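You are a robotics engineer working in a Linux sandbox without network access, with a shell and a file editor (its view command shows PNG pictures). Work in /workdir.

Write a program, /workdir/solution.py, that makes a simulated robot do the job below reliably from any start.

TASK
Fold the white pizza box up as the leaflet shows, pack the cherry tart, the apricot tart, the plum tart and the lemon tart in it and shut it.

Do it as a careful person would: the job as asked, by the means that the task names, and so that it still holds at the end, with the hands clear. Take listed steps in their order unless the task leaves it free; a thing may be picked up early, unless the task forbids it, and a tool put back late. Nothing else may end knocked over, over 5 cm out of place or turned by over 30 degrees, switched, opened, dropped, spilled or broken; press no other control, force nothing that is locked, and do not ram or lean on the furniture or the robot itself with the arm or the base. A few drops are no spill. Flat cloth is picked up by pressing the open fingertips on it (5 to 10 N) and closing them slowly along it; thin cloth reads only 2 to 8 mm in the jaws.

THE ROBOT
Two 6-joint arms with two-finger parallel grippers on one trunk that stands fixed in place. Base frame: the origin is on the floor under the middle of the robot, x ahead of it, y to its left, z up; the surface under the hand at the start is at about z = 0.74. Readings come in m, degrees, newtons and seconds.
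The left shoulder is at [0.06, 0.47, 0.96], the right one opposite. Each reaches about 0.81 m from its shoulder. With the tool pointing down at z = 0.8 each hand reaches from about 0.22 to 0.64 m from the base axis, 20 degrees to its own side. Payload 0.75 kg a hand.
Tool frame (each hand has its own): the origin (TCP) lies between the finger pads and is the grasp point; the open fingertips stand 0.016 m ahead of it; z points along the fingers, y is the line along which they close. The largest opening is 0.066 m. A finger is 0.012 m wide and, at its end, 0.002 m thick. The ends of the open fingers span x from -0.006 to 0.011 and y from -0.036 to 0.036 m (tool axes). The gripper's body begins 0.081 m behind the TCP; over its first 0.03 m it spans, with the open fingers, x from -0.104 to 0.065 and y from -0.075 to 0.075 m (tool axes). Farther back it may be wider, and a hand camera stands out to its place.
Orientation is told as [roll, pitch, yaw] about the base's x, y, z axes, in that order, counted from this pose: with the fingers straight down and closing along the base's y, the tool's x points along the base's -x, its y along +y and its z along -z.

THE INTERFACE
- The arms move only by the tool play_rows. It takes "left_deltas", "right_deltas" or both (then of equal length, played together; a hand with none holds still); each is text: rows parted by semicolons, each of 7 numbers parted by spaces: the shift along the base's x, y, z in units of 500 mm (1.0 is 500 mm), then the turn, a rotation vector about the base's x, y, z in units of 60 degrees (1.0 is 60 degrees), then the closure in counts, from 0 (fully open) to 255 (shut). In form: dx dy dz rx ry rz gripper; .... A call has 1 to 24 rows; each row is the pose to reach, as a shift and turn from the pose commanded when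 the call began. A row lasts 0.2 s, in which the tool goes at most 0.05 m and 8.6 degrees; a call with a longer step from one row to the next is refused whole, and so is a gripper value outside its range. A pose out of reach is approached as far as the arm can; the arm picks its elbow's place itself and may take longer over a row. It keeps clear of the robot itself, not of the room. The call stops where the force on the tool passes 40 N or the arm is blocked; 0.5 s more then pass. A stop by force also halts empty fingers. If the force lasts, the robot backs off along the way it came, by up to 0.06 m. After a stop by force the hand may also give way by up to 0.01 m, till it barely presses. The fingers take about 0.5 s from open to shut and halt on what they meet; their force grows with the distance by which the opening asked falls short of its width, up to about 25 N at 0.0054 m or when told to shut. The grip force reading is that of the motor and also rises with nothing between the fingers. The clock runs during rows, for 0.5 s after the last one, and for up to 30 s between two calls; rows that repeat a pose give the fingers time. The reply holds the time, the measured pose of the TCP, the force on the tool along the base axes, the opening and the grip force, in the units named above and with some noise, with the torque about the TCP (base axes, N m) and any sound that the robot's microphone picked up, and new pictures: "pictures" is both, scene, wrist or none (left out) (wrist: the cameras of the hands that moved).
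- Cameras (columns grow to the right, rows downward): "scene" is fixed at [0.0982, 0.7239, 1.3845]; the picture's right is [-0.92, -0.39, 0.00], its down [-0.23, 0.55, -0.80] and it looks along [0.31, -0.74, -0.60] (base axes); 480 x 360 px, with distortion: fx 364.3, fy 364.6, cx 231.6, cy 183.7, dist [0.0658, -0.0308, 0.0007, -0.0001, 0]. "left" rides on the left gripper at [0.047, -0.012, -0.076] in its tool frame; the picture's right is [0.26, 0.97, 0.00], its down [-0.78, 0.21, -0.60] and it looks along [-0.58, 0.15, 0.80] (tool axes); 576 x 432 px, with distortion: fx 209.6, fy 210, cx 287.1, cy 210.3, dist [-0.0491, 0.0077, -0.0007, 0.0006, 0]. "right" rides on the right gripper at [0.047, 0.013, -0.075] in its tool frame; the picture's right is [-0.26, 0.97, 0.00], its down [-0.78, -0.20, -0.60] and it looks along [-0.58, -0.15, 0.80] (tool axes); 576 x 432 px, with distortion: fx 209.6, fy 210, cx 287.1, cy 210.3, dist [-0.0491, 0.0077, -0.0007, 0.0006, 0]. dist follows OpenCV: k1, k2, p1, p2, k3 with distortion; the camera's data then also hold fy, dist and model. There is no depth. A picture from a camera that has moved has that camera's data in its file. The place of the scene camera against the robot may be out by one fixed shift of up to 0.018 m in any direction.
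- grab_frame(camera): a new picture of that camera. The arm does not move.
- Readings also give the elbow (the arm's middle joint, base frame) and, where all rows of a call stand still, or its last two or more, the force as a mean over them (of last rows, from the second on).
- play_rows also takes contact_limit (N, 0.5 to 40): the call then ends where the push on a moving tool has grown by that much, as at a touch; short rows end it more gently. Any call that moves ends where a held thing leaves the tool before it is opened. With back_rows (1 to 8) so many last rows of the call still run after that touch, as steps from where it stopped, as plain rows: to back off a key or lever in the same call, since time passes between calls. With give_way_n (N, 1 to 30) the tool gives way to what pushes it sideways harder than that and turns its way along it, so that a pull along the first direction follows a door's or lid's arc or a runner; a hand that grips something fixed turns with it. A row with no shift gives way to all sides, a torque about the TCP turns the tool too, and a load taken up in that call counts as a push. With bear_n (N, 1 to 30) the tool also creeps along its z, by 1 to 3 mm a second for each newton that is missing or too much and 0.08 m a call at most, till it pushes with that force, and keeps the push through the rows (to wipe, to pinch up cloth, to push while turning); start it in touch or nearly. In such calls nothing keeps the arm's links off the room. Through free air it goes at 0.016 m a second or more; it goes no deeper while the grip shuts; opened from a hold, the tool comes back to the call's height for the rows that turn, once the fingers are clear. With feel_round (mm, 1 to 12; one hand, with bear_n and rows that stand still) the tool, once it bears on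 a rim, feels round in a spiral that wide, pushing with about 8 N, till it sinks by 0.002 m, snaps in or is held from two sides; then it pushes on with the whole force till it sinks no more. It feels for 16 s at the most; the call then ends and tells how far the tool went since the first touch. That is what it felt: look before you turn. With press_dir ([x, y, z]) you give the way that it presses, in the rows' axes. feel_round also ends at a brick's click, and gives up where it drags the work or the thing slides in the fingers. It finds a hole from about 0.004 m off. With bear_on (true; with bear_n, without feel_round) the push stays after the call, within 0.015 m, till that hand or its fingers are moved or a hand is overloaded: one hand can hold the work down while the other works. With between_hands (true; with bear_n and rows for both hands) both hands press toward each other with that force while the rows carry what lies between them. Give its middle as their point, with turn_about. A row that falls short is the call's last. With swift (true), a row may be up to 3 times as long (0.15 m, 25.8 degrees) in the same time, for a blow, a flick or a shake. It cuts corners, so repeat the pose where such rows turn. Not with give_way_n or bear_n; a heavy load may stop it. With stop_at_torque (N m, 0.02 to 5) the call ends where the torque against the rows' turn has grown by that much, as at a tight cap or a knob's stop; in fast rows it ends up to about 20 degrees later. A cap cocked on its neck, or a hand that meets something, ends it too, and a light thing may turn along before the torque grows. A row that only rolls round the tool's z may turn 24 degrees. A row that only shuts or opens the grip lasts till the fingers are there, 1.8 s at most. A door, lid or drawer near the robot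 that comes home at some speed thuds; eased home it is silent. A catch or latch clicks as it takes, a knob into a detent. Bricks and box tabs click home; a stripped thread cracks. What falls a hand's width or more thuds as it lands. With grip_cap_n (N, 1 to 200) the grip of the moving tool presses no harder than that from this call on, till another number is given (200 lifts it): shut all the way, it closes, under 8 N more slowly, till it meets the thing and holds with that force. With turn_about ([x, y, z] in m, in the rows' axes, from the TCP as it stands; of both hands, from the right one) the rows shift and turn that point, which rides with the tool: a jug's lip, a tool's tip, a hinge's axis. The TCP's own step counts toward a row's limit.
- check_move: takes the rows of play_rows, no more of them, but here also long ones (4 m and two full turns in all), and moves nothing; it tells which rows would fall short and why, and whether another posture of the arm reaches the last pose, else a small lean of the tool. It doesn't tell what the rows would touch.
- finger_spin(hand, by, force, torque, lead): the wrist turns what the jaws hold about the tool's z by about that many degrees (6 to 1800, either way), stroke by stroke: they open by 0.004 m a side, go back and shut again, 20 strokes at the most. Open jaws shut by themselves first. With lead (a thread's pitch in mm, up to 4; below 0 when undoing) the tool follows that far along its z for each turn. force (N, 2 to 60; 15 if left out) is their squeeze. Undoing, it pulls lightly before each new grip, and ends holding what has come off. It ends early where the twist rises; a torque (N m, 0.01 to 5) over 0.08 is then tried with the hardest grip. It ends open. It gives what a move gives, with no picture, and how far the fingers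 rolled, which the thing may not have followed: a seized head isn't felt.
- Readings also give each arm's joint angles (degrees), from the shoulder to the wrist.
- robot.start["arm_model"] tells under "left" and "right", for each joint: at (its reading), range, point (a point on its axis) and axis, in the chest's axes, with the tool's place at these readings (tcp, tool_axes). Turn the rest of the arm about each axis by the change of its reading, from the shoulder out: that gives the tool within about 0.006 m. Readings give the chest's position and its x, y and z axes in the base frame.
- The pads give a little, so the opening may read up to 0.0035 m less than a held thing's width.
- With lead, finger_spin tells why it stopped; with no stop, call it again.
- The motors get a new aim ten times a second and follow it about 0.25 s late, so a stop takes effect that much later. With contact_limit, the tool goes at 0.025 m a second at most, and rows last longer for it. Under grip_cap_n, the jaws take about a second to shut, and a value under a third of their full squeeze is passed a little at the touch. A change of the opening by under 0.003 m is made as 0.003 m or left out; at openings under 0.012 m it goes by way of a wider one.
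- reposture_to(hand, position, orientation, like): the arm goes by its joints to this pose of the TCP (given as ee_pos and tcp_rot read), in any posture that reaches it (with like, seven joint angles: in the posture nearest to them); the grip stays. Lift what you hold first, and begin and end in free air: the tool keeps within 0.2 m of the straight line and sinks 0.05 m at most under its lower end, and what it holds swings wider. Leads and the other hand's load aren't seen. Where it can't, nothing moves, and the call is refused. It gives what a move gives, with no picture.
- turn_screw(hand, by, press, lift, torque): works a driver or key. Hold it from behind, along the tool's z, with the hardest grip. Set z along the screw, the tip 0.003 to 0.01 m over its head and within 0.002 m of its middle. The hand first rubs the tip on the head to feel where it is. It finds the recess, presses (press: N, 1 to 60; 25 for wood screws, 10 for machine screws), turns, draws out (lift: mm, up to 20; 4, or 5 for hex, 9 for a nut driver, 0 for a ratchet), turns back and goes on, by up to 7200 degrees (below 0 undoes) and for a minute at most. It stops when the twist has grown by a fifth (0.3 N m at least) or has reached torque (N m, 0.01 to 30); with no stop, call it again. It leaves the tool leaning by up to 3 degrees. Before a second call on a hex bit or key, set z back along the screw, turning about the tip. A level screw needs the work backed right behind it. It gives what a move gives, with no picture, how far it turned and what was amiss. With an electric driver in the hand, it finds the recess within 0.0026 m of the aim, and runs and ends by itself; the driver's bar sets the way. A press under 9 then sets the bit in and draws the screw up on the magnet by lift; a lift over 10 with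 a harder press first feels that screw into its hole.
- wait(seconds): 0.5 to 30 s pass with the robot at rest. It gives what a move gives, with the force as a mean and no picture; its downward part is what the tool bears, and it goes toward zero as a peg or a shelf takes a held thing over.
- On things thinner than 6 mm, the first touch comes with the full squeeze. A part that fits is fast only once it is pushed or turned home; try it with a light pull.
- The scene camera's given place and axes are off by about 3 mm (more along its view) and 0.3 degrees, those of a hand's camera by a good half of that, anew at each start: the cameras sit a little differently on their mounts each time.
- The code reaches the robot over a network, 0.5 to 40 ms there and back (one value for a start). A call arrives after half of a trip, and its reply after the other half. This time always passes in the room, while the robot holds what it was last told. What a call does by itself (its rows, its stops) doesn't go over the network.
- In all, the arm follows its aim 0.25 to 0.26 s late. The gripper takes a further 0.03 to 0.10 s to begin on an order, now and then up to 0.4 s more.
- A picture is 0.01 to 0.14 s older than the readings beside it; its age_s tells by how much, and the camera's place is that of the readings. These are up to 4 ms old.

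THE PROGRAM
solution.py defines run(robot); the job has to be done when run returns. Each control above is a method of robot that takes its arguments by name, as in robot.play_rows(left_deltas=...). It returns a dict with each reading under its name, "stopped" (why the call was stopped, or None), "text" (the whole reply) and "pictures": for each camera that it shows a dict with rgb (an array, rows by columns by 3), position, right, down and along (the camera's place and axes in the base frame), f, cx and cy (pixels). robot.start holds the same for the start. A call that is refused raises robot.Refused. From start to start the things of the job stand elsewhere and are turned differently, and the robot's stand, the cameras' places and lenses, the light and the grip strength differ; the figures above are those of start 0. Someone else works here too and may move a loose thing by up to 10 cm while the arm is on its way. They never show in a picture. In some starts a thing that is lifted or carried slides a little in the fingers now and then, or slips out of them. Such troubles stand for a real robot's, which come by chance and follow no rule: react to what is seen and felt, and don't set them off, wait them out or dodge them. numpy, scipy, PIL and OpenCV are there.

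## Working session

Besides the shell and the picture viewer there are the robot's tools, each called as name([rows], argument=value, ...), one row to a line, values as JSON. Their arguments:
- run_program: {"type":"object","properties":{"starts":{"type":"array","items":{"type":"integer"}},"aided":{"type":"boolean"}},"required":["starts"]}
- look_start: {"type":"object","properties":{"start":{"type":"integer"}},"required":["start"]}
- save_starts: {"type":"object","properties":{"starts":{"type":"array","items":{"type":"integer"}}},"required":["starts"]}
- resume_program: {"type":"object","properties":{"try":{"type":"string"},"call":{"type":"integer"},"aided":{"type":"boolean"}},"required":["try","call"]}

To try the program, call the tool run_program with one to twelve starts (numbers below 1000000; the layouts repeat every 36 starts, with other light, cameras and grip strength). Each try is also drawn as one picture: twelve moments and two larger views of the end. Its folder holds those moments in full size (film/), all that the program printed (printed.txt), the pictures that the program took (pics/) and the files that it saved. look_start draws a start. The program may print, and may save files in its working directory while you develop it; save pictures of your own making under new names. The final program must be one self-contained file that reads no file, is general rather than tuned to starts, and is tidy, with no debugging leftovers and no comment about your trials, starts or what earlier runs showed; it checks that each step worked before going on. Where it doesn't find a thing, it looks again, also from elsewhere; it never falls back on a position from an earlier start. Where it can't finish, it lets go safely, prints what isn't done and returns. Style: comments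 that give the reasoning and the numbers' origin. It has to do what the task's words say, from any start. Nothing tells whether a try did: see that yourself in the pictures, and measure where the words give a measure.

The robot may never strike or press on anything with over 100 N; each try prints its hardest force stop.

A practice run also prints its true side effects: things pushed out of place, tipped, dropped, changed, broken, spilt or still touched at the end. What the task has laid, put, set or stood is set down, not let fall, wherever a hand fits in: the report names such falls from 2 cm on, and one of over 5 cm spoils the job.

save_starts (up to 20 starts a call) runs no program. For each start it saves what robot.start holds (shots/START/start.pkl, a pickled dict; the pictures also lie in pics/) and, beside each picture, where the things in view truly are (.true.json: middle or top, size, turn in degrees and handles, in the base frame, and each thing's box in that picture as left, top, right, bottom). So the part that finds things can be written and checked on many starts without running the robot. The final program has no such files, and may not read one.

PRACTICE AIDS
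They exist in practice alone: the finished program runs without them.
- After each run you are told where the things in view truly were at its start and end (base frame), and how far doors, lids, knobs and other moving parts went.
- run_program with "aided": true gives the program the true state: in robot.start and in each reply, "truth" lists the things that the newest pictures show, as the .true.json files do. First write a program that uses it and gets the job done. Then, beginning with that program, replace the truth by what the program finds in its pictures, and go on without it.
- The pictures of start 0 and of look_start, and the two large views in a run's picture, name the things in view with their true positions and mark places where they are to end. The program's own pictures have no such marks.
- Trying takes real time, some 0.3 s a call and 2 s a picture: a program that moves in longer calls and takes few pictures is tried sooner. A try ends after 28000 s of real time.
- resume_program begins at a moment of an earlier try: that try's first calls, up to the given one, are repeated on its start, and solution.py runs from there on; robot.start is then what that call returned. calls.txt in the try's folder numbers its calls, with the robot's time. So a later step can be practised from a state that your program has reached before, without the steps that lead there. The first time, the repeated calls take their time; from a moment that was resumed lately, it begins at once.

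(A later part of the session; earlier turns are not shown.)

View /workdir/w/sheet.png

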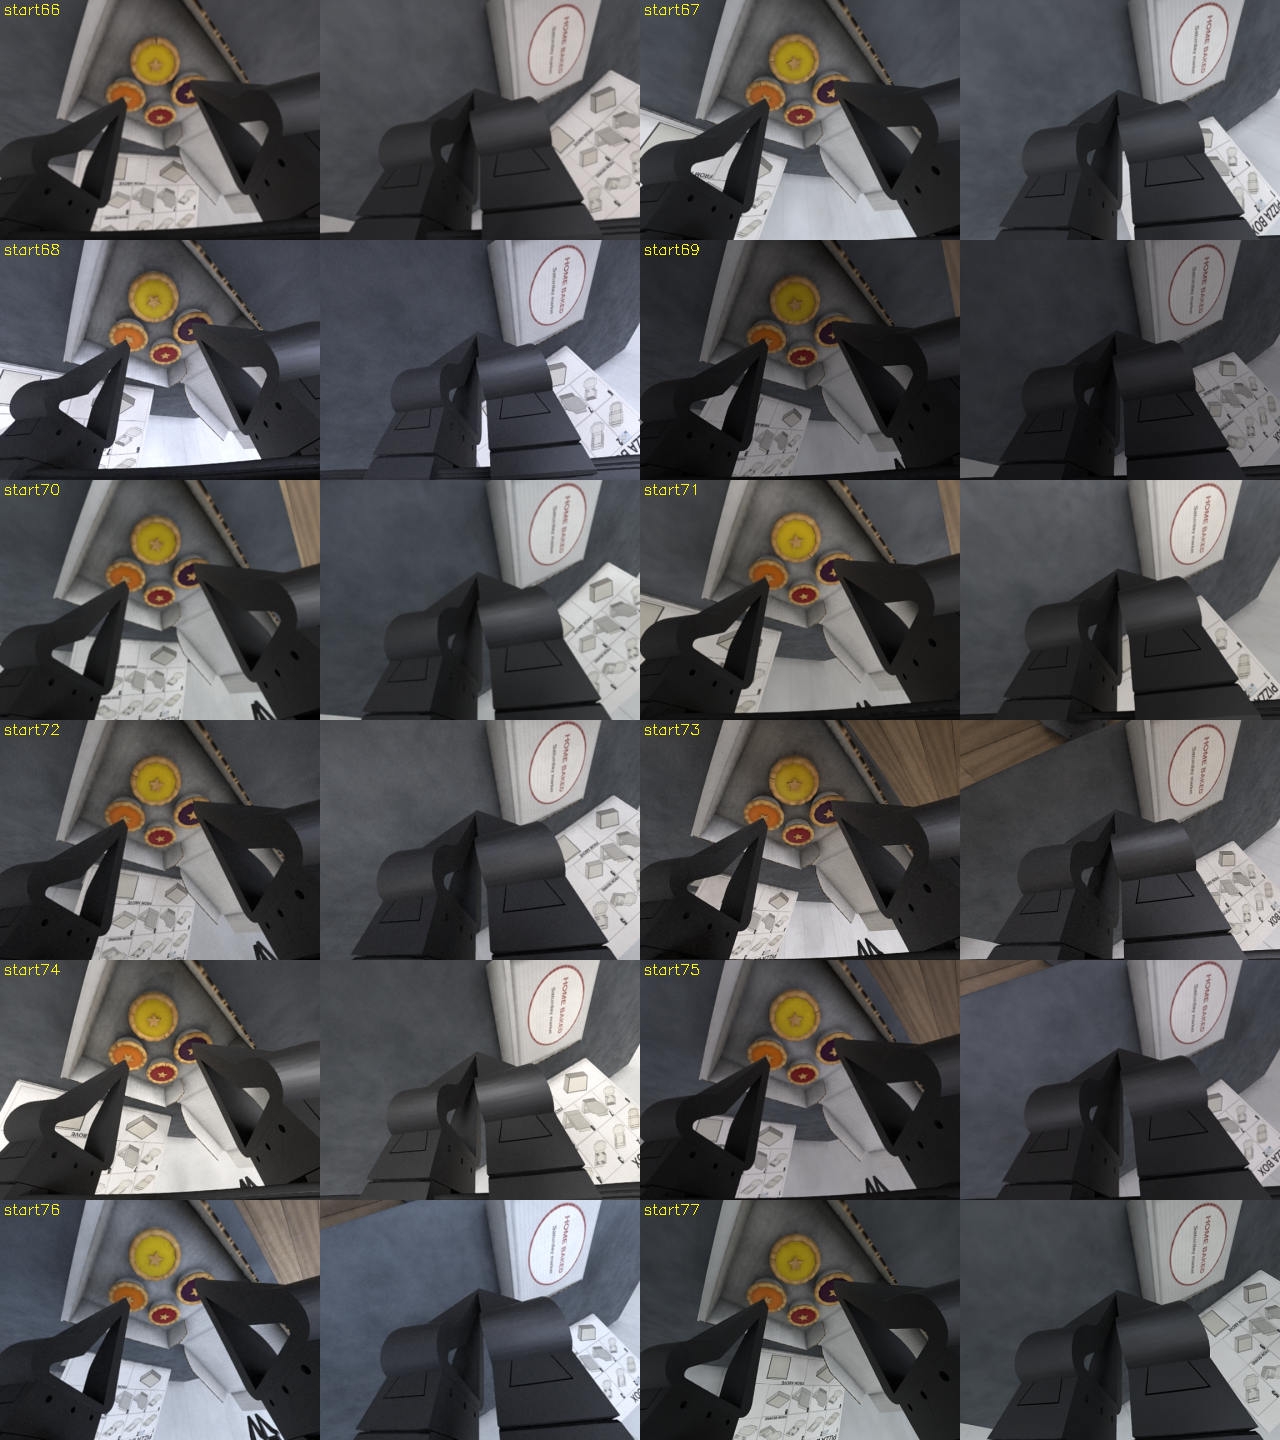

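```bash
cd /workdir; mkdir -p src_ok132; cp src/*.py src_ok132/
```

```text
(no output)
```

```bash
cd /workdir; cat src/p5_fold.py
```

```text
# ---------------------------------------------------------------------------------------------
# Working on one crease. A crease keeps about 0.63 of the farthest bend that it has had, less
# 10 degrees (measured), so a wall stands upright only after a bend to about 160 degrees.

def springback(farthest):
    return 0.63 * farthest - 10


class Crease:
    """A hand at work across a crease, with one finger inside it and one outside.

    Places are (inward of the crease, over the table); a positive tilt leans the hand over the box.
    """

    def __init__(self, hand, name, along=0.0):
        self.hand, self.world, self.name = hand, hand.world, name
        _, point, axis, outline = PANELS[name]
        self.out = np.cross(UP, axis)
        self.place = point / MM + np.abs(axis) * along
        self.length = np.median(np.sort((outline - point[:2]) @ self.out[:2])[-2:]) / MM
        self.dip = 2.1                  # how far the outer fingertip reaches down a flat wall's edge
        self.press = 19                 # N on the inner fingertip; the joints' friction reads as up to 20 more
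        self.shove = 4 if name == "inner" else 8    # N, see bite; less where the arm would read it as too much

    def outer(self, inward, z, tilt, width=0.0, ask=None, push=(0, 0)):
        """The pose with the outer fingertip at this place; push is (inward, down)."""
        world, out = self.world, self.world.towards(*self.out)
        across = out * cos(tilt) + UP * sin(tilt)
        usual = self.hand.pose(0, 0, 0, crosswise=abs(self.out[0]) > 0.5).axes[:, 1]
        tip = world.at(*self.place[:2], z + self.hand.level) - (out * inward + across * width / 2) * MM
        return Pose(tip, frame(out * sin(tilt) - UP * cos(tilt), across * np.sign(usual @ out)),
                    width if ask is None else ask, -out * push[0] - UP * push[1])

    def inner(self, inset, rise, tilt, width, ask=None, press=0.0, shove=0.0):
        """The pose with the inner fingertip inset from the crease and rise over the card."""
        return self.outer(inset - width * cos(tilt), CARD / MM + rise + width * sin(tilt), tilt, width, ask, (shove, press))

    def on_wall(self, angle, r, tilt, ask, press=0.0):
        """The pose with the middle of the fingertips r up a wall that stands at this angle."""
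        return self.outer(-r * cos(angle), CARD / MM / 2 + r * sin(angle), tilt, 0, ask, (0, press))

    def inner_tip(self):
        """Inset of the inner fingertip and its rise over the card, as read."""
        tip, axes = self.hand.here()[:2]
        across = axes[:, 1] * np.sign(axes[:, 1] @ self.world.towards(*self.out))
        local = self.world.local(tip - across * self.hand.width * MM / 2)
        return (self.place - local) @ self.out, local[2] - self.hand.level - CARD / MM

    def hover(self, angle):
        """Over the crease, with the open fingers either side of the wall's plan."""
        return self.inner(4, max(25, self.length * sin(angle) + 10), 0, min(self.length + 12, FULL_WIDTH))

    def overlook(self):
        return self.outer(85, 80, 0, 0, FULL_WIDTH)

    def measure(self):
        """The wall's angle. From one place two angles can look alike, so it is seen from two."""
        hand = self.hand
        if hand.height < 90:
            hand.move(self.hover(90), stride=15)
        hand.arrive(self.overlook())
        earlier = hand.rig.views(hand.name)
        hand.arrive(self.hover(90))
        hand.rig.observe(hand.name, earlier=earlier)
        if self.world.doubt(self.name) > 6:
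            raise Failed(f"the {self.name} can't be made out")
        return self.world.angle(self.name)

    def seat(self, angle, tilt, inset):
        """Set the inner fingertip by the crease and bring the outer finger up to the wall's edge."""
        hand, span = self.hand, self.length * cos(angle) + 3 * sin(angle) + inset
        wide, aim = self.length + 12, inset + 2
        hand.arrive(self.inner(aim, 12, tilt, span, wide), stride=15)
        hand.move(self.inner(aim, 0, tilt, span, wide, 6), stride=4, cap=FULL_GRIP)
        hand.level = np.clip(hand.level + self.inner_tip()[1], -6, 6)
        # pressed so lightly, the box slides until the edge and the crease just fit between the fingers
        hand.move(self.inner(aim, 0, tilt, span, span + 5, 6), *[self.inner(aim, 0, tilt, span, span, 6)] * 2, stride=6)
        return self.inner_tip()[0], span

    def bite(self, angle, farthest=52):
        """Pinch a low wall between its edge and its crease and tilt the hand, so that the outer
        finger takes the edge along by friction. Friction also has to keep the inner fingertip
        from sliding under that grip; an inward shove hands part of this over to the table.
        Press and shove ease off with the tilt, to stay under the force stop."""
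        hand, start, press = self.hand, -self.dip / self.length / DEG, self.press
        inset, span = self.seat(angle, start, -2)
        self.world.expect(self.name, angle + 24, 14)
        hand.move(self.inner(inset, 0, start, span, span, press), stride=6)
        hand.move(*[self.inner(inset, 0, start, span, 0, press)] * 2, cap=11)
        inset, reached = self.inner_tip()[0], 0
        slid = 0.6 * span < hand.width < span - 4
        # A new crease resists most at about 20 degrees, with 0.24 N m. A wall that slopes
        # already needs less friction, and may rise between the jaws and let them close.
        caps, shove, least = ((13, 16, 16, 16), self.shove, span - 8) if angle < 12 else ((12, 12, 13, 13), 4, 8)
        for tilt, cap, ease in zip((9, 18, 28, farthest), caps, (0, 0, 1, 4)):
            if hand.width > least:
                hand.move(self.inner(inset, 0, tilt, hand.width, 0, press - ease, shove - ease), stride=6, cap=cap)
                reached = tilt if hand.width > least else reached
        if reached < 25:
            self.shove = min(self.shove + 3, 11)
        # Too deep, the outer fingertip stands on the table and the inner one, unloaded, slides;
        # too shallow, the outer one misses the edge.
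        if reached < 18 and angle < 4:
            self.dip = np.clip(self.dip + (-0.6 if slid else 0.4), 0.7, 3)
        if hand.width < (least if reached < 25 else min(least, span / 2)):
            return self.release()
        width, inset, wide = hand.width, self.inner_tip()[0], self.length + 10
        tilt = min(springback(angle + farthest), 35)
        hand.move(*[self.inner(inset, 0, farthest, width + 2, width + 4, 12)] * 2, self.inner(inset, 0, tilt + 5, width + 4, press=9),
                  self.inner(inset + 1, 2, tilt, width + 4), *[self.inner(inset + 3, 3, tilt, wide)] * 2, stride=8)
        hand.move(self.inner(inset + 3, 6, 0, wide), self.hover(40), stride=12)

    def stand_up(self, angle, tilt):
        """Shut the jaws on a wall that slopes enough to rise between them, then tilt it farther."""
        hand = self.hand
        inset, span = self.seat(angle, 0, 2)
        self.world.expect(self.name, (angle + springback(86 + tilt)) / 2 + 5, 15)
        hand.move(self.inner(inset, 0, 0, span, span, self.press), stride=6, cap=20)
        hand.move(*[self.inner(inset - 2, 0, 0, width, width - 3, self.press - 3) for width in np.linspace(span, 3, 10)],
                  *[self.inner(inset - 2, 0, 0, 2, 0, self.press - 3)] * 2, stride=6)
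        self.check_grip()
        inset, back = self.inner_tip()[0], springback(86 + tilt) - 77
        hand.move(self.inner(inset + 1, 0, tilt, 2, 0, 12), stride=10, cap=FULL_GRIP)
        hand.move(self.inner(inset, 0, back, 2, 0, 5), self.inner(inset + 4, 3, back, 14, 24),
                  self.on_wall(back + 83, self.length + 12, back, 24), stride=10)

    def overbend(self, angle):
        """Take the wall half way up, where the gripper's body clears the box at a tilt of 56."""
        hand, r = self.hand, self.length / 2 + 1
        tilt = min(angle - 77, 0)
        hand.move(self.on_wall(angle + 4, self.length + 12, tilt, 24), self.on_wall(angle + 4, r, tilt, 24), stride=10, cap=FULL_GRIP)
        self.world.expect(self.name, 75, 13)
        hand.move(*[self.on_wall(angle + 6, r, tilt, 0)] * 3)
        self.check_grip()
        hand.move(*[self.on_wall(85 + t, r, t, 0, 8) for t in (0, 8, 16, 24, 32, 40, 48, 52, 56, 56)], stride=10)
        hand.move(*[self.on_wall(85 + t, r, t, 0, 8) for t in (45, 30, 15, 0)], self.on_wall(78, r, -7, 0), stride=12)
        hand.move(*[self.on_wall(78, r, -7, 24)] * 2, self.on_wall(82, self.length + 12, -7, 24), stride=15)

    def fold_over(self):
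        """Pin the card with the inner fingertip, just beyond the wall's reach, and shut the outer
        finger on the wall until it lies almost flat. So nothing pushes the box along."""
        hand = self.hand

        def at(width, press):
            # at these tilts the wall's edge rolls on the outer finger without sliding, until the
            # fingertip takes over, 28 mm up the wall; at the least width the wall lies at 163 degrees
            tilt = np.interp(width, (17.6, 25.4, 35, 48, 63), (27.4, 38.4, 39.8, 34.4, 25))
            return self.inner(self.length + 2, 0, tilt, width, press=press)

        hand.arrive(at(FULL_WIDTH, 0).raised(45), at(FULL_WIDTH, 0).raised(25), stride=20)
        hand.move(at(FULL_WIDTH, 0).raised(10), stride=10, cap=FULL_GRIP)
        self.world.expect(self.name, 85, 13)
        hand.move(at(FULL_WIDTH, 6), at(FULL_WIDTH, self.press - 3), stride=4)
        hand.move(*[at(width, self.press - 3) for width in (*np.linspace(63, 17.6, 16), 17.6, 17.6)], stride=6)
        hand.move(at(25, 9), at(33, 7), at(42, 5), at(52, 4), at(FULL_WIDTH, 2), at(FULL_WIDTH, 0).raised(4), stride=8)
        hand.move(at(FULL_WIDTH, 0).raised(35), stride=15)

    def check_grip(self):
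        if not 1.2 < self.hand.width < 5:
            raise Failed(f"the {self.name} is not between the fingers")

    def release(self):
        """Let go in the middle of a bend. A wall that stands between the jaws is first brought
        back upright: let spring from far over, it can clamp the fingertip in its crease."""
        hand, crease, out = self.hand, self.world.at(*self.place), self.world.towards(*self.out)
        here = hand.here()
        tilt = np.arcsin(here.axes[:, 2] @ out)
        if 1.2 < hand.width < 16 and tilt > 10 * DEG and np.linalg.norm(here.tip - crease) < 40 * MM:
            backs = [turn(np.cross(UP, out) * tilt * t) for t in np.linspace(0, 1, 5)]
            hand.move(*[Pose(crease + R @ (here.tip - crease), R @ here.axes, here.opening).pressing(5) for R in backs], stride=10)
        hand.withdraw()

    def set_to(self, rest):
        """Bend the wall in stages, each chosen by the angle seen, until it rests at this angle."""
        hand = self.hand
        hand.fly(self.overlook().raised(30))
        # A press near the table's edge would tip the box, and the robot's shelf is in the way there.
        # After a setback the box has just been placed as well as can be.
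        overbent, start, nearest = False, self.world.at(0, 0), max(hand.rig.edge + 0.012, 0.3)
        if hand.rig.setbacks:
            nearest = min(nearest, self.world.at(*self.place[:2])[0] - 5 * MM)
        for _ in range(12):
            angle = self.measure()
            if angle >= rest:
                return hand.rise(100)
            if np.linalg.norm(self.world.at(0, 0) - start) > 22 * MM or self.world.at(*self.place[:2])[0] < nearest:
                raise Failed("the box has slid from its station")
            try:
                if angle < 30:
                    self.bite(max(angle, 0), 52 if rest > 20 else 41)
                elif angle < 58:
                    self.stand_up(angle, 48 if rest > 50 else 10)
                elif rest < 80 or angle < (68 if overbent else 74):
                    self.overbend(angle)
                    overbent = True
                else:
                    self.fold_over()
            except Failed as trouble:
                print(f"While bending the {self.name}: {trouble}.")
                if "force" in str(trouble):
                    self.press, self.shove = max(self.press - 1.5, 13), max(self.shove - 3, 0)
                self.release()
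                hand.fly(self.overlook().raised(30))
        raise Failed(f"the {self.name} does not stay up")


def swing_ear(hand, end, s, start, farthest, rest):
    """Swing an ear in with the shut fingers, half way up it, until it rests at this angle."""
    world, name = hand.world, named(end + " ear", s)
    e, r, lean = (-1, 43, 25) if end == "front" else (1, 38, -32)

    def at(angle, r=r):
        hinge = 91.5 + 25 / np.tan(world.angle(named("side", s)) * DEG)
        return hand.pose(s * (hinge - r * sin(angle)), e * (93.2 + r * cos(angle)), 22.5, lean)

    for _ in range(3):
        if world.doubt(name) < 6 and world.angle(name) >= rest:
            return
        first = min(start, world.angle(name) - 32)
        hand.move(at(first, r + 4).raised(55), at(first, r + 4))
        world.expect(name, 60, 25)
        hand.move(*[at(a) for a in np.linspace(first + 15, farthest, 11)], stride=12)
        hand.arrive(*[at(a) for a in np.linspace(farthest, 50, 6)], at(50).raised(55), at(75, 20).raised(60), stride=20)
        hand.rig.observe(hand.name)
        farthest += 3
    if world.doubt(name) > 6 or world.angle(name) < rest:
        raise Failed(f"the {name} does not stay in")


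class Hem(Crease):
    """The front wall with its narrow top and its inner wall, which fold over the front ears.
    The other hand pins the floor meanwhile."""

    def __init__(self, hand):
        super().__init__(hand, "front")

    @staticmethod
    def along(angle):
        return np.array([-cos(angle), sin(angle)])

    def on_inner(self, wall, top, hem, d):
        """The place d along the inner wall; hem is the sum of the top's and the inner wall's angles."""
        return 48 * self.along(wall) + 6.8 * self.along(wall + top) + d * self.along(wall + hem)

    def crease_top(self):
        """Slide the jaws over the lifted inner wall up to the narrow top, bend that by 110
        degrees, and with the same grip lift the front wall far enough for a finger to go under."""
        hand, world, at = self.hand, self.world, self.outer
        wall, top, inner = map(world.angle, ("front", "top", "inner"))
        edge, high = self.on_inner(wall, top, top + inner, 47.6)
        low, tilt = max(high - 12, 5), max(wall + top + inner, 35) - 90
        hand.move(at(edge - 20, low + 65, -20, 30), cap=FULL_GRIP)
        hand.arrive(at(edge - 16, low + 15, tilt, 30), stride=20)
        hand.rig.observe(hand.name, slid=0.5)
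        hand.guide(at(edge - 14, low + 1, tilt, 30), gain=(0.8, 0.8))
        hand.guide(at(edge - 12, low, tilt, 30), at(edge + 7, max(low - 10, 5), tilt, 30))
        for name, angle, spread in (("front", 15, 12.5), ("top", 35, 25), ("inner", 12, 6)):
            world.expect(name, angle, spread)
        hand.guide(at(-57, 17, -52, 30, push=(2, -2)))
        # the fingertips have to end on the top, which lies 48 to 55 mm from the front wall's foot
        for opening in (16, 5, 5, 5):
            hand.guide(self.on_wall(26, 51, -50, opening, -2))
            if opening == 5 and abs(np.linalg.norm((world.local(hand.here().tip) - self.place - UP * (hand.level + 1.4))[1:]) - 51) < 1:
                break
        hand.guide(*[self.on_wall(26, 51, -50, 0, -2)] * 3, gain=(0, 0))
        self.check_grip()
        hand.guide(at(-48, 14, -20, 2, 0, (-1, 3)), at(-48.5, 6, 10, 2, 0, (0, 5)), at(-48, 4, 35, 2, 0, (0, 7)), gain=(0, 0))
        self.check_grip()

        def lifted(angle, force, ask=0):
            return at(-48.5 * cos(angle), 2.5 + 48.5 * sin(angle), min(angle - 20, 15), 2, ask, (force * sin(angle), -force * cos(angle)))

        hand.guide(at(-48.5, 4, -10, 2, 0, (0, 3)), gain=(0, 0))
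        hand.bias = hand.bias / 2
        hand.guide(*[lifted(angle, min(angle / 4, 4)) for angle in range(10, 51, 10)])
        free = lifted(25, 0, 24)
        hand.guide(lifted(35, 0), lifted(25, 0), free, free, gain=(0, 0))
        # from straight above the inner wall would be seen edge-on
        hand.arrive(at(-60, 100, 5, 2, 24), at(-100, 110, -20, FULL_WIDTH), stride=15)
        self.world.expect("front", 23, 6)

    def clasp(self, wall, hem, r, push, d=36):
        """The pose with the outer fingertip r up the front wall and the inner one d along the inner wall."""
        top = np.interp(hem, (66, 100, 130, 160, 180), (59, 83, 92, 95, 75))   # its share, as measured
        inner = self.on_inner(wall, top, hem, d) - 1.4 * self.along(wall + hem + 90)
        outer = (inner[1] if r is None else r) * self.along(wall) - 1.4 * self.along(wall + 90)
        gap = inner - outer
        return self.outer(outer[0], outer[1] + 1.4, -np.arctan2(gap[1], gap[0]) / DEG, np.linalg.norm(gap), push=push)

    def roll_over(self):
        """Raise the front wall with the lower finger, fold the hem over with the upper one, and
        go down astride it until the inner wall stands on the floor."""
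        hand, at, clasp = self.hand, self.outer, self.clasp

        def arc(angle):
            return at(-40 * cos(angle) - 1.4 * sin(angle), 1.4 + 40 * sin(angle) - 1.4 * cos(angle), -62, FULL_WIDTH,
                      push=(4.2 * sin(angle), -4.2 * cos(angle)))

        hand.move(at(-100, 110, -20, FULL_WIDTH), cap=FULL_GRIP)
        hand.arrive(at(-110, 44, -62, FULL_WIDTH), stride=20)
        hand.guide(at(-76, 25, -62, FULL_WIDTH), at(-58, 14, -62, FULL_WIDTH), at(-38, 10, -62, FULL_WIDTH), gain=(0, 0.5))
        for name, angle, spread in (("front", 55, 20), ("top", 62, 8), ("inner", 50, 28)):
            self.world.expect(name, angle, spread)
        for angles in (range(24, 61, 6), (66, 72), (76, 80)):
            hand.guide(*map(arc, angles), gain=(0.8, 0.5))
        # The hem bears on the ears and so draws the sides upright, but it also pushes the ears
        # inward, where they would prop it. Eased once, it lets them spring back.
        for stretch in ([(80, 40, (4, 0))] * 3 + [(80, 66, (4, 0))], [(82, 75, (2, 3)), (82, 85, (2, 3))],
                        [(84, 92, (0, 5)), (84, 100, (0, 5)), (86, 108, (0, 6))],
                        [(86, 100, (2, 2)), (86, 90, (2, 2)), (86, 80, (4, 0)), (86, 70, (4, 0))],
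                        [(86, 85, (2, 3)), (87, 92, (0, 5)), (87, 100, (0, 5)), (87, 108, (0, 5))]):
            hand.guide(*[clasp(wall, hem, 39, push) for wall, hem, push in stretch], gain=(0.6, 0))
        hand.guide(clasp(89, 119, None, (0, 6)), clasp(89, 125, None, (0, 6)), stride=5, gain=(0.5, 0))
        # The tabs meet the floor at 158 degrees; till then the fingers slide down easily.
        for hem, d in ((138, 37), (148, 42), (153, 46), (154, 47)):
            pose = clasp(89, hem, None, (0, 2), d)
            # opened for a moment, lest the robot take that slide for a lost grip and stop
            hand.guide(*[pose.opened(hand.width + 5)] * 2 * (hem == 148), pose, stride=5, gain=(0.4, 0.6))
        # Scraping the tabs over the floor takes about all of the grip, even this low down. If they
        # stick, a roll of the hand lifts the inner wall a little, and the arm helps to push.
        for roll, outward in ((0, 0), (8, 3), (11, 6), (11, 6)):
            if hand.width > 12:
                hand.guide(*[at(-1.5, hand.height, tilt, 9, 0, (-outward, 0)) for tilt in (0, -roll, -roll, -roll, 0, 0)], gain=(0, 0))

    def lock(self):
        """With the hem pinched: ease the grip, so that the tabs can drop, and draw them down."""
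        hand = self.hand
        if not 6.5 < hand.width < 12:
            raise Failed("the hem is not folded between the fingers")
        for name, angle in (("front", 89.5), ("top", 80), ("inner", 100)):
            self.world.expect(name, angle, 4)
        for s in SIDES:
            self.world.expect(named("side", s), 88.7, 1)
            self.world.expect(named("front ear", s), 89.5, 1)
        pose = hand.here()
        for cap in (13, 7, 5, 4):
            hand.move(*[pose] * 3, cap=cap)
        for down in (1.5, 3, 4):
            if hand.rig.clicks < 2:
                hand.move(*[pose.raised(-down).pressing(3)] * 3, stride=4)
        pose = hand.here().opened(24)
        hand.move(pose, pose, pose.raised(60), stride=15, cap=FULL_GRIP)

    def press_home(self):
        """Press on the top, with the fingertips across it lest they wedge into a crease. More
        than about 20 N there would tip the box."""
        hand = self.hand
        pose = hand.pose(0, -93, 52.5, opening=30, crosswise=True)
        hand.fly(pose.raised(55))
        hand.arrive(pose.raised(12))
        hand.rig.observe(hand.name)
        pose = hand.pose(0, -93, 52.5, opening=30, crosswise=True)
        hand.move(pose.raised(3), pose.pressing(6), *[pose.pressing(14)] * 2, stride=4)
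        hand.move(pose, pose.raised(50), stride=15)
        hand.move(pose.raised(65).shifted(self.world.towards(0, -0.09)))
```

```bash
cd /workdir; cat src/p4_move.py
```

```text
# ---------------------------------------------------------------------------------------------
# Moving. Paths are laid out for the true fingertips, turned into joint angles, and sent with
# the lead that the soft joints need.

class Failed(Exception):
    """A move ended early, or a step did not have the effect that it should."""


class Refusal(Failed):
    """The robot would not begin a move."""


class Pose(NamedTuple):
    tip: np.ndarray                     # middle of the fingertips
    axes: np.ndarray
    opening: float = 0.0                # mm
    push: np.ndarray = np.zeros(3)      # force of the fingertips on the work

    def shifted(self, shift):
        return self._replace(tip=self.tip + shift)

    def raised(self, mm):
        return self._replace(tip=self.tip + UP * mm * MM, push=np.zeros(3))

    def backed(self, mm):
        return self._replace(tip=self.tip - self.axes[:, 2] * mm * MM, push=np.zeros(3))

    def opened(self, mm):
        return self._replace(opening=mm)

    def pressing(self, newtons):
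        return self._replace(push=-UP * newtons)


USUAL = np.array([45, 35, 90, 0, 50, 30]) * DEG     # elbow up, wrist unflipped, for either arm
FULL_GRIP = 200                                     # lifts the cap on the grip
FITTING = 0.6       # share of the outline in place: a right fit gives about 0.9, a wrong one under 0.5


def frame(z, y):
    """Tool axes with z as given and y as near to the given one as can be."""
    z = unit(z)
    y = unit(y - z * np.dot(y, z))
    return np.column_stack([np.cross(y, z), y, z])


def between(a, b, t):
    return a[0] + (b[0] - a[0]) * t, turn(turn_of(b[1] @ a[1].T) * t) @ a[1]


def steps_apart(a, b, stride, swing):
    return max(np.linalg.norm(b[0] - a[0]) / stride, np.linalg.norm(turn_of(b[1] @ a[1].T)) / swing)


class Hand:
    """The moves of one hand. Lengths are in millimetres, angles in degrees."""

    def __init__(self, rig, name):
        self.rig, self.name, self.world, self.arm = rig, name, rig.world, rig.world.arms[name]
        self.side = 1 if name == "left" else -1
        self.level = 0.0                # how much too high the fingertips read, found by touch
        self.bias = np.zeros(3)         # see guide
        self.pin = 0                    # N with which it pins the box to the table
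        self.tart = None                # name of the tart that it holds

    @property
    def width(self):
        return self.arm.width / MM

    @property
    def height(self):
        return (self.arm.tip_pose()[0][2] - TABLE) / MM - self.level

    def here(self):
        return Pose(*self.arm.tip_pose(), self.arm.opening)

    def pose(self, x, y, z, lean=0.0, opening=0.0, crosswise=False):
        """A pose in the box's frame; with a lean the fingers point toward the lid's end.

        The jaws close along y, or crosswise along x with the camera on the hand's own side.
        """
        world = self.world
        across = world.towards(self.side, 0) if crosswise else world.towards(0, world.sense)
        return Pose(world.at(x, y, z + self.level), frame(world.towards(0, sin(lean), -cos(lean)), across), opening)

    def reaching(self, point, z, lean, opening=0.0):
        """A pose over a point of the table with the fingers leaning straight away from the shoulder."""
        away = unit(np.r_[point[:2] - self.arm.chain.point[0][:2], 0])
        return Pose(np.r_[point[:2], TABLE + (z + self.level) * MM],
                    frame(away * sin(lean) - UP * cos(lean), np.cross(UP, away)), opening)

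    def posture(self, pose):
        """Joint angles for a pose, as near to the usual ones as can be; None if out of reach."""
        solutions = [self.arm.joints_for(pose.tip, pose.axes, USUAL + [0, 0, 0, 0, 0, roll * DEG]) for roll in (0, -90, 90)]
        return min((q for q, miss in solutions if miss < MM), key=lambda q: np.abs(q - USUAL).sum(), default=None)

    def ease(self, pose, wrist=8):
        """Degrees to spare from a stretched elbow, where the joints' friction alone reads as
        40 N, and from a straight wrist, where the arm can't follow a row."""
        q = self.posture(pose)
        return -90 if q is None else min(q[2] / DEG - 55, q[4] / DEG - wrist, 6)

    def best_lean(self, *spots, wrist=8):
        """The lean nearest to 15 degrees that is easy at all these (point, height)."""
        return max((15, 20, 10, 26, 4, 32, 38, 45), key=lambda lean: min(self.ease(self.reaching(*spot, lean), wrist) for spot in spots))

    def track(self, path, stride):
        """(joint angles, opening, push) for each row along straight lines through the poses."""
        arm = self.arm
        q, last, rows = arm.goal, Pose(*arm.tip_pose(arm.goal), push=arm.push), []
        for pose in path:
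            change = pose.push - last.push
            parts = int(max(steps_apart(last, pose, stride * MM, min(6, 0.7 * stride) * DEG), np.linalg.norm(change) / 6)) + 1
            for k in range(1, parts + 1):
                q, miss = arm.joints_for(*between(last, pose, k / parts), q)
                if miss > MM:
                    raise Failed(f"a pose is out of the {self.name} hand's reach")
                rows.append((q, pose.opening, last.push + change * k / parts))
            last = pose
        return rows

    def move(self, *path, stride=30, cap=None):
        """Go through the poses, stride at most in a row; cap limits the grip from now on."""
        self.rig.move({self: path}, stride, cap)

    def arrive(self, *path, stride=30):
        """Move through free air, and take what the joints fell short by into their lead."""
        self.move(*path, stride=stride)
        self.arm.learn()
        self.bias = np.zeros(3)

    def guide(self, *path, stride=8, gain=(0.6, 0.5)):
        """Move against the card's spring. What the hand misses its aim by, level and upright,
        goes into its next move with these gains."""
        self.move(*[pose.shifted(self.bias) for pose in path], stride=stride)
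        self.bias = self.bias + (path[-1].tip - self.here().tip) * np.repeat(gain, (2, 1))

    def rise(self, z):
        """Straight up, or drawing in toward the shoulder where the arm would stretch."""
        if self.height < z - 15:
            above = self.here().raised(z - self.height)
            inward = unit(np.r_[self.arm.chain.point[0][:2] - above.tip[:2], 0])
            for way in range(0, 101, 20):
                pose = above.shifted(inward * way * MM)
                q, miss = self.arm.joints_for(pose.tip, pose.axes, self.arm.q)
                if miss < MM and q[2] > min(self.arm.q[2], 45 * DEG):
                    break
            self.move(pose)

    def fly(self, pose):
        """Go by the joints to a pose high up; afterwards the commanded pose is known exactly.
        The robot finds no way while the hands are close, so then they draw apart first."""
        self.rise(min(110, (pose.tip[2] - TABLE) / MM))
        for _ in range(2):
            try:
                return self.reposture(pose)
            except Refusal:
                for hand in self.rig.hands.values():
                    if not hand.pin:
                        hand.rise(self.world.top() + 40)
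                        hand.move(hand.here().raised(15).shifted(np.array([0, hand.side * 0.05, 0])))
        self.reposture(pose)

    def reposture(self, pose):
        self.world.forget_play(self.arm)
        arm, q = self.arm, self.posture(pose)
        if q is None:
            raise Failed(f"a pose is out of the {self.name} hand's reach")
        way = np.clip((q - arm.q) / (0.3 * DEG), -1, 1)
        p, R = arm.chain.forward(q + arm.lead(q, way))[:2]
        reply = self.rig.call("reposture_to", hand=self.name, position=p.tolist(), like=np.degrees(np.insert(q, 2, 0)).tolist(),
                              orientation=Rotation.from_matrix(R @ DOWNWARD).as_euler("xyz", degrees=True).tolist())
        arm.goal, arm.way, arm.sent, arm.push = q, way, (p, R), np.zeros(3)
        self.rig.check(reply, [self])

    def park(self):
        """Wait out at the side, high over the tarts and looking down on them."""
        self.rise(self.world.top() + 50)
        self.fly(self.reaching(np.array([0.43, self.side * 0.43]), 260, 0))

    def withdraw(self):
        """Let go of whatever is held or pressed, and draw back along the fingers. They open
        fully, the lower one staying at its height: a wall canted between them would hang on."""
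        here, opening = self.here(), FULL_WIDTH if self.width > 1 else 0
        path = [here.opened(width).raised(abs(here.axes[2, 1]) * max(width - self.width, 0) / 2)
                for width in np.linspace(self.width, opening, 5)[1:]]
        pose, self.pin, self.tart = path[-1], 0, None
        self.move(*path, pose, pose.raised(3), stride=10, cap=FULL_GRIP)
        if self.height < 90:
            self.move(pose.raised(3).backed(45), stride=15)
            self.rise(110)

    def hold(self, x, y, lean, newtons):
        """Pin the box's floor to the table with the shut fingertips."""
        if self.pin:
            return
        self.fly(self.pose(x, y, 120, lean))
        self.arrive(self.pose(x, y, 70, lean), self.pose(x, y, 13, lean))
        self.move(self.pose(x, y, CARD / MM, lean).pressing(6), stride=5)
        self.move(self.here().pressing(newtons), stride=5)
        self.pin = newtons

    def unhold(self):
        if self.pin:
            self.pin = 0
            self.move(self.here(), self.here().raised(100), stride=20)


class Rig:
    """Both hands, the cameras, and what they have shown."""

    def __init__(self, robot):
        self.robot = robot
        self.world = World(robot.start)
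        self.hands = {name: Hand(self, name) for name in HANDS}
        self.tarts = {}                 # name -> (middle, its spread)
        self.clicks = 0
        self.setbacks = 0               # failed tries at the step in hand
        self.edge = 0.0                 # x at which the table begins

    def call(self, control, **arguments):
        try:
            reply = getattr(self.robot, control)(**arguments)
        except self.robot.Refused as refusal:
            raise Refusal(f"the robot refused a move: {refusal}") from None
        for arm in self.world.arms.values():
            arm.read(reply)
        self.clicks += str(reply.get("heard")).count("click")
        return reply

    def check(self, reply, moved):
        """Raise Failed if the call was cut short; False if only the card has slid from the fingers.

        A stop slackens both arms, so a hand that pins the box has to press anew.
        """
        if not reply["stopped"] and "out of reach" not in reply["text"]:
            return True
        harmless = "left the tool" in str(reply["stopped"]) and not any(hand.tart for hand in moved)
        for hand in self.hands.values():
            if hand in moved or reply["stopped"]:
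                (hand.arm.slacken if harmless and hand in moved else hand.arm.halt)(np.array(reply[hand.name + "_wrist_force"]))
        for hand in self.hands.values():
            if hand.pin and hand not in moved:
                hand.move(hand.here().pressing(hand.pin), stride=5)
        if not harmless:
            raise Failed(reply["stopped"] or "a row fell short")
        return False

    def move(self, paths, stride=30, cap=None):
        """Play the paths (hand -> poses) together; the shorter one waits at its end.

        Each joint is led by its friction while it turns. The lead is taken back in two last
        rows, so that a hand at rest presses with just what its lag is worth.
        """
        tracks = {hand: hand.track(path, stride) for hand, path in paths.items()}
        for hand in tracks:
            hand.arm.way = np.zeros(6)
        rows = [{hand: hand.arm.command(*track[min(i, len(track) - 1)], gliding=i <= len(track)) for hand, track in tracks.items()}
                for i in range(max(map(len, tracks.values())) + 2)]
        while rows:
            rows = self.play(rows, cap)

    def play(self, aims, cap):
        """Make one call toward these aims (hand -> place, axes, opening); return those left over."""
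        last, rows = {hand: hand.arm.sent for hand in aims[0]}, []
        for aim in aims:
            parts = int(max(steps_apart(last[hand], aim[hand], 0.048, 8.3 * DEG) for hand in aim)) + 1
            rows += [{hand: (*between(last[hand], aim[hand], k / parts), aim[hand][2]) for hand in aim} for k in range(1, parts + 1)]
            last = aim
        arguments, count = {} if cap is None else {"grip_cap_n": cap}, min(len(rows), 24)
        for hand in last:
            p0, R0 = hand.arm.sent
            arguments[hand.name + "_deltas"] = "; ".join(
                " ".join(f"{v:.6f}" for v in np.r_[(p - p0) / 0.5, turn_of(R @ R0.T) / (60 * DEG)])
                + f" {np.clip(255 * (1 - opening / FULL_WIDTH), 0, 255):.0f}" for p, R, opening in (row[hand] for row in rows[:count]))
        reply = self.call("play_rows", **arguments)
        for hand in last:
            hand.arm.sent = rows[count - 1][hand][:2]
        if self.check(reply, last):
            return rows[count:]
        stop = re.search(r"row (\d+)", reply["stopped"])
        return rows[min(int(stop[1]) if stop else count, len(rows) - 1):]

    def views(self, *cameras):
        return [self.world.view(name, self.robot.grab_frame(camera=name)["pictures"][name]) for name in cameras]

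    def note_tarts(self, views):
        """A sighting replaces what is known if it is sharper, or if the tart has plainly moved.
        From afar two fillings may look alike; of two names for one place the sharper one counts."""
        if any(hand.tart for hand in self.hands.values()):
            return                      # it would be taken for one on the table beyond it
        for view in views:
            for name, (middle, spread) in find_tarts(view).items():
                rivals = [other for other, (place, _) in self.tarts.items() if other != name and np.linalg.norm(place - middle) < 35 * MM]
                known, doubt = self.tarts.get(name, (middle, np.inf))
                if (spread < doubt or np.linalg.norm(middle - known) > 2 * (spread + doubt)) and all(
                        spread < self.tarts[other][1] for other in rivals):
                    self.tarts[name] = middle, spread
                    for other in rivals:
                        del self.tarts[other]

    def fit_best(self, views, doubts, enough=1.0):
        """Fit what is believed to the views, anew after each of these ways of doubting it, until
        a fit is good enough. Keep the best one if it is a right one, and tell whether it is."""
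        world, fits = self.world, []
        x, P = world.x.copy(), world.P.copy()
        for doubt in doubts:
            world.x[:], world.P = x, P.copy()
            doubt()
            fits.append((world.fit(views), world.x.copy(), world.P))
            if fits[-1][0] > enough:
                break
        share, *best = max(fits, key=lambda fit: fit[0])
        world.x[:], world.P = best if share > FITTING else (x, P)
        for view in views:
            world.aim(view)
        if share > FITTING:
            self.note_tarts(views)
        return share > FITTING

    def observe(self, *cameras, earlier=(), slid=4):
        """Take pictures and correct what is believed, by them and by views taken just before;
        slid is how far the box is expected to have slid since it was last seen (mm)."""
        views = [*earlier, *self.views(*cameras)]
        doubts = [(slid, 0, 0), (3 * slid, 0, 0)] + [(2 * slid, x * slid, y * slid) for x, y in ((0, 3), (0, -3), (3, 0), (-3, 0))]
        if not self.fit_best(views, [partial(self.world.loosen, *doubt) for doubt in doubts], 0.84):
            raise Failed("the box is not where it was")
        return views

    def locate(self, views, guesses, shift):
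        """Whether the box is found within about shift (mm) of one of the guesses (x, y, yaw)."""
        return self.fit_best(views, [partial(self.world.place, *guess, shift, 3) for guess in guesses])
```

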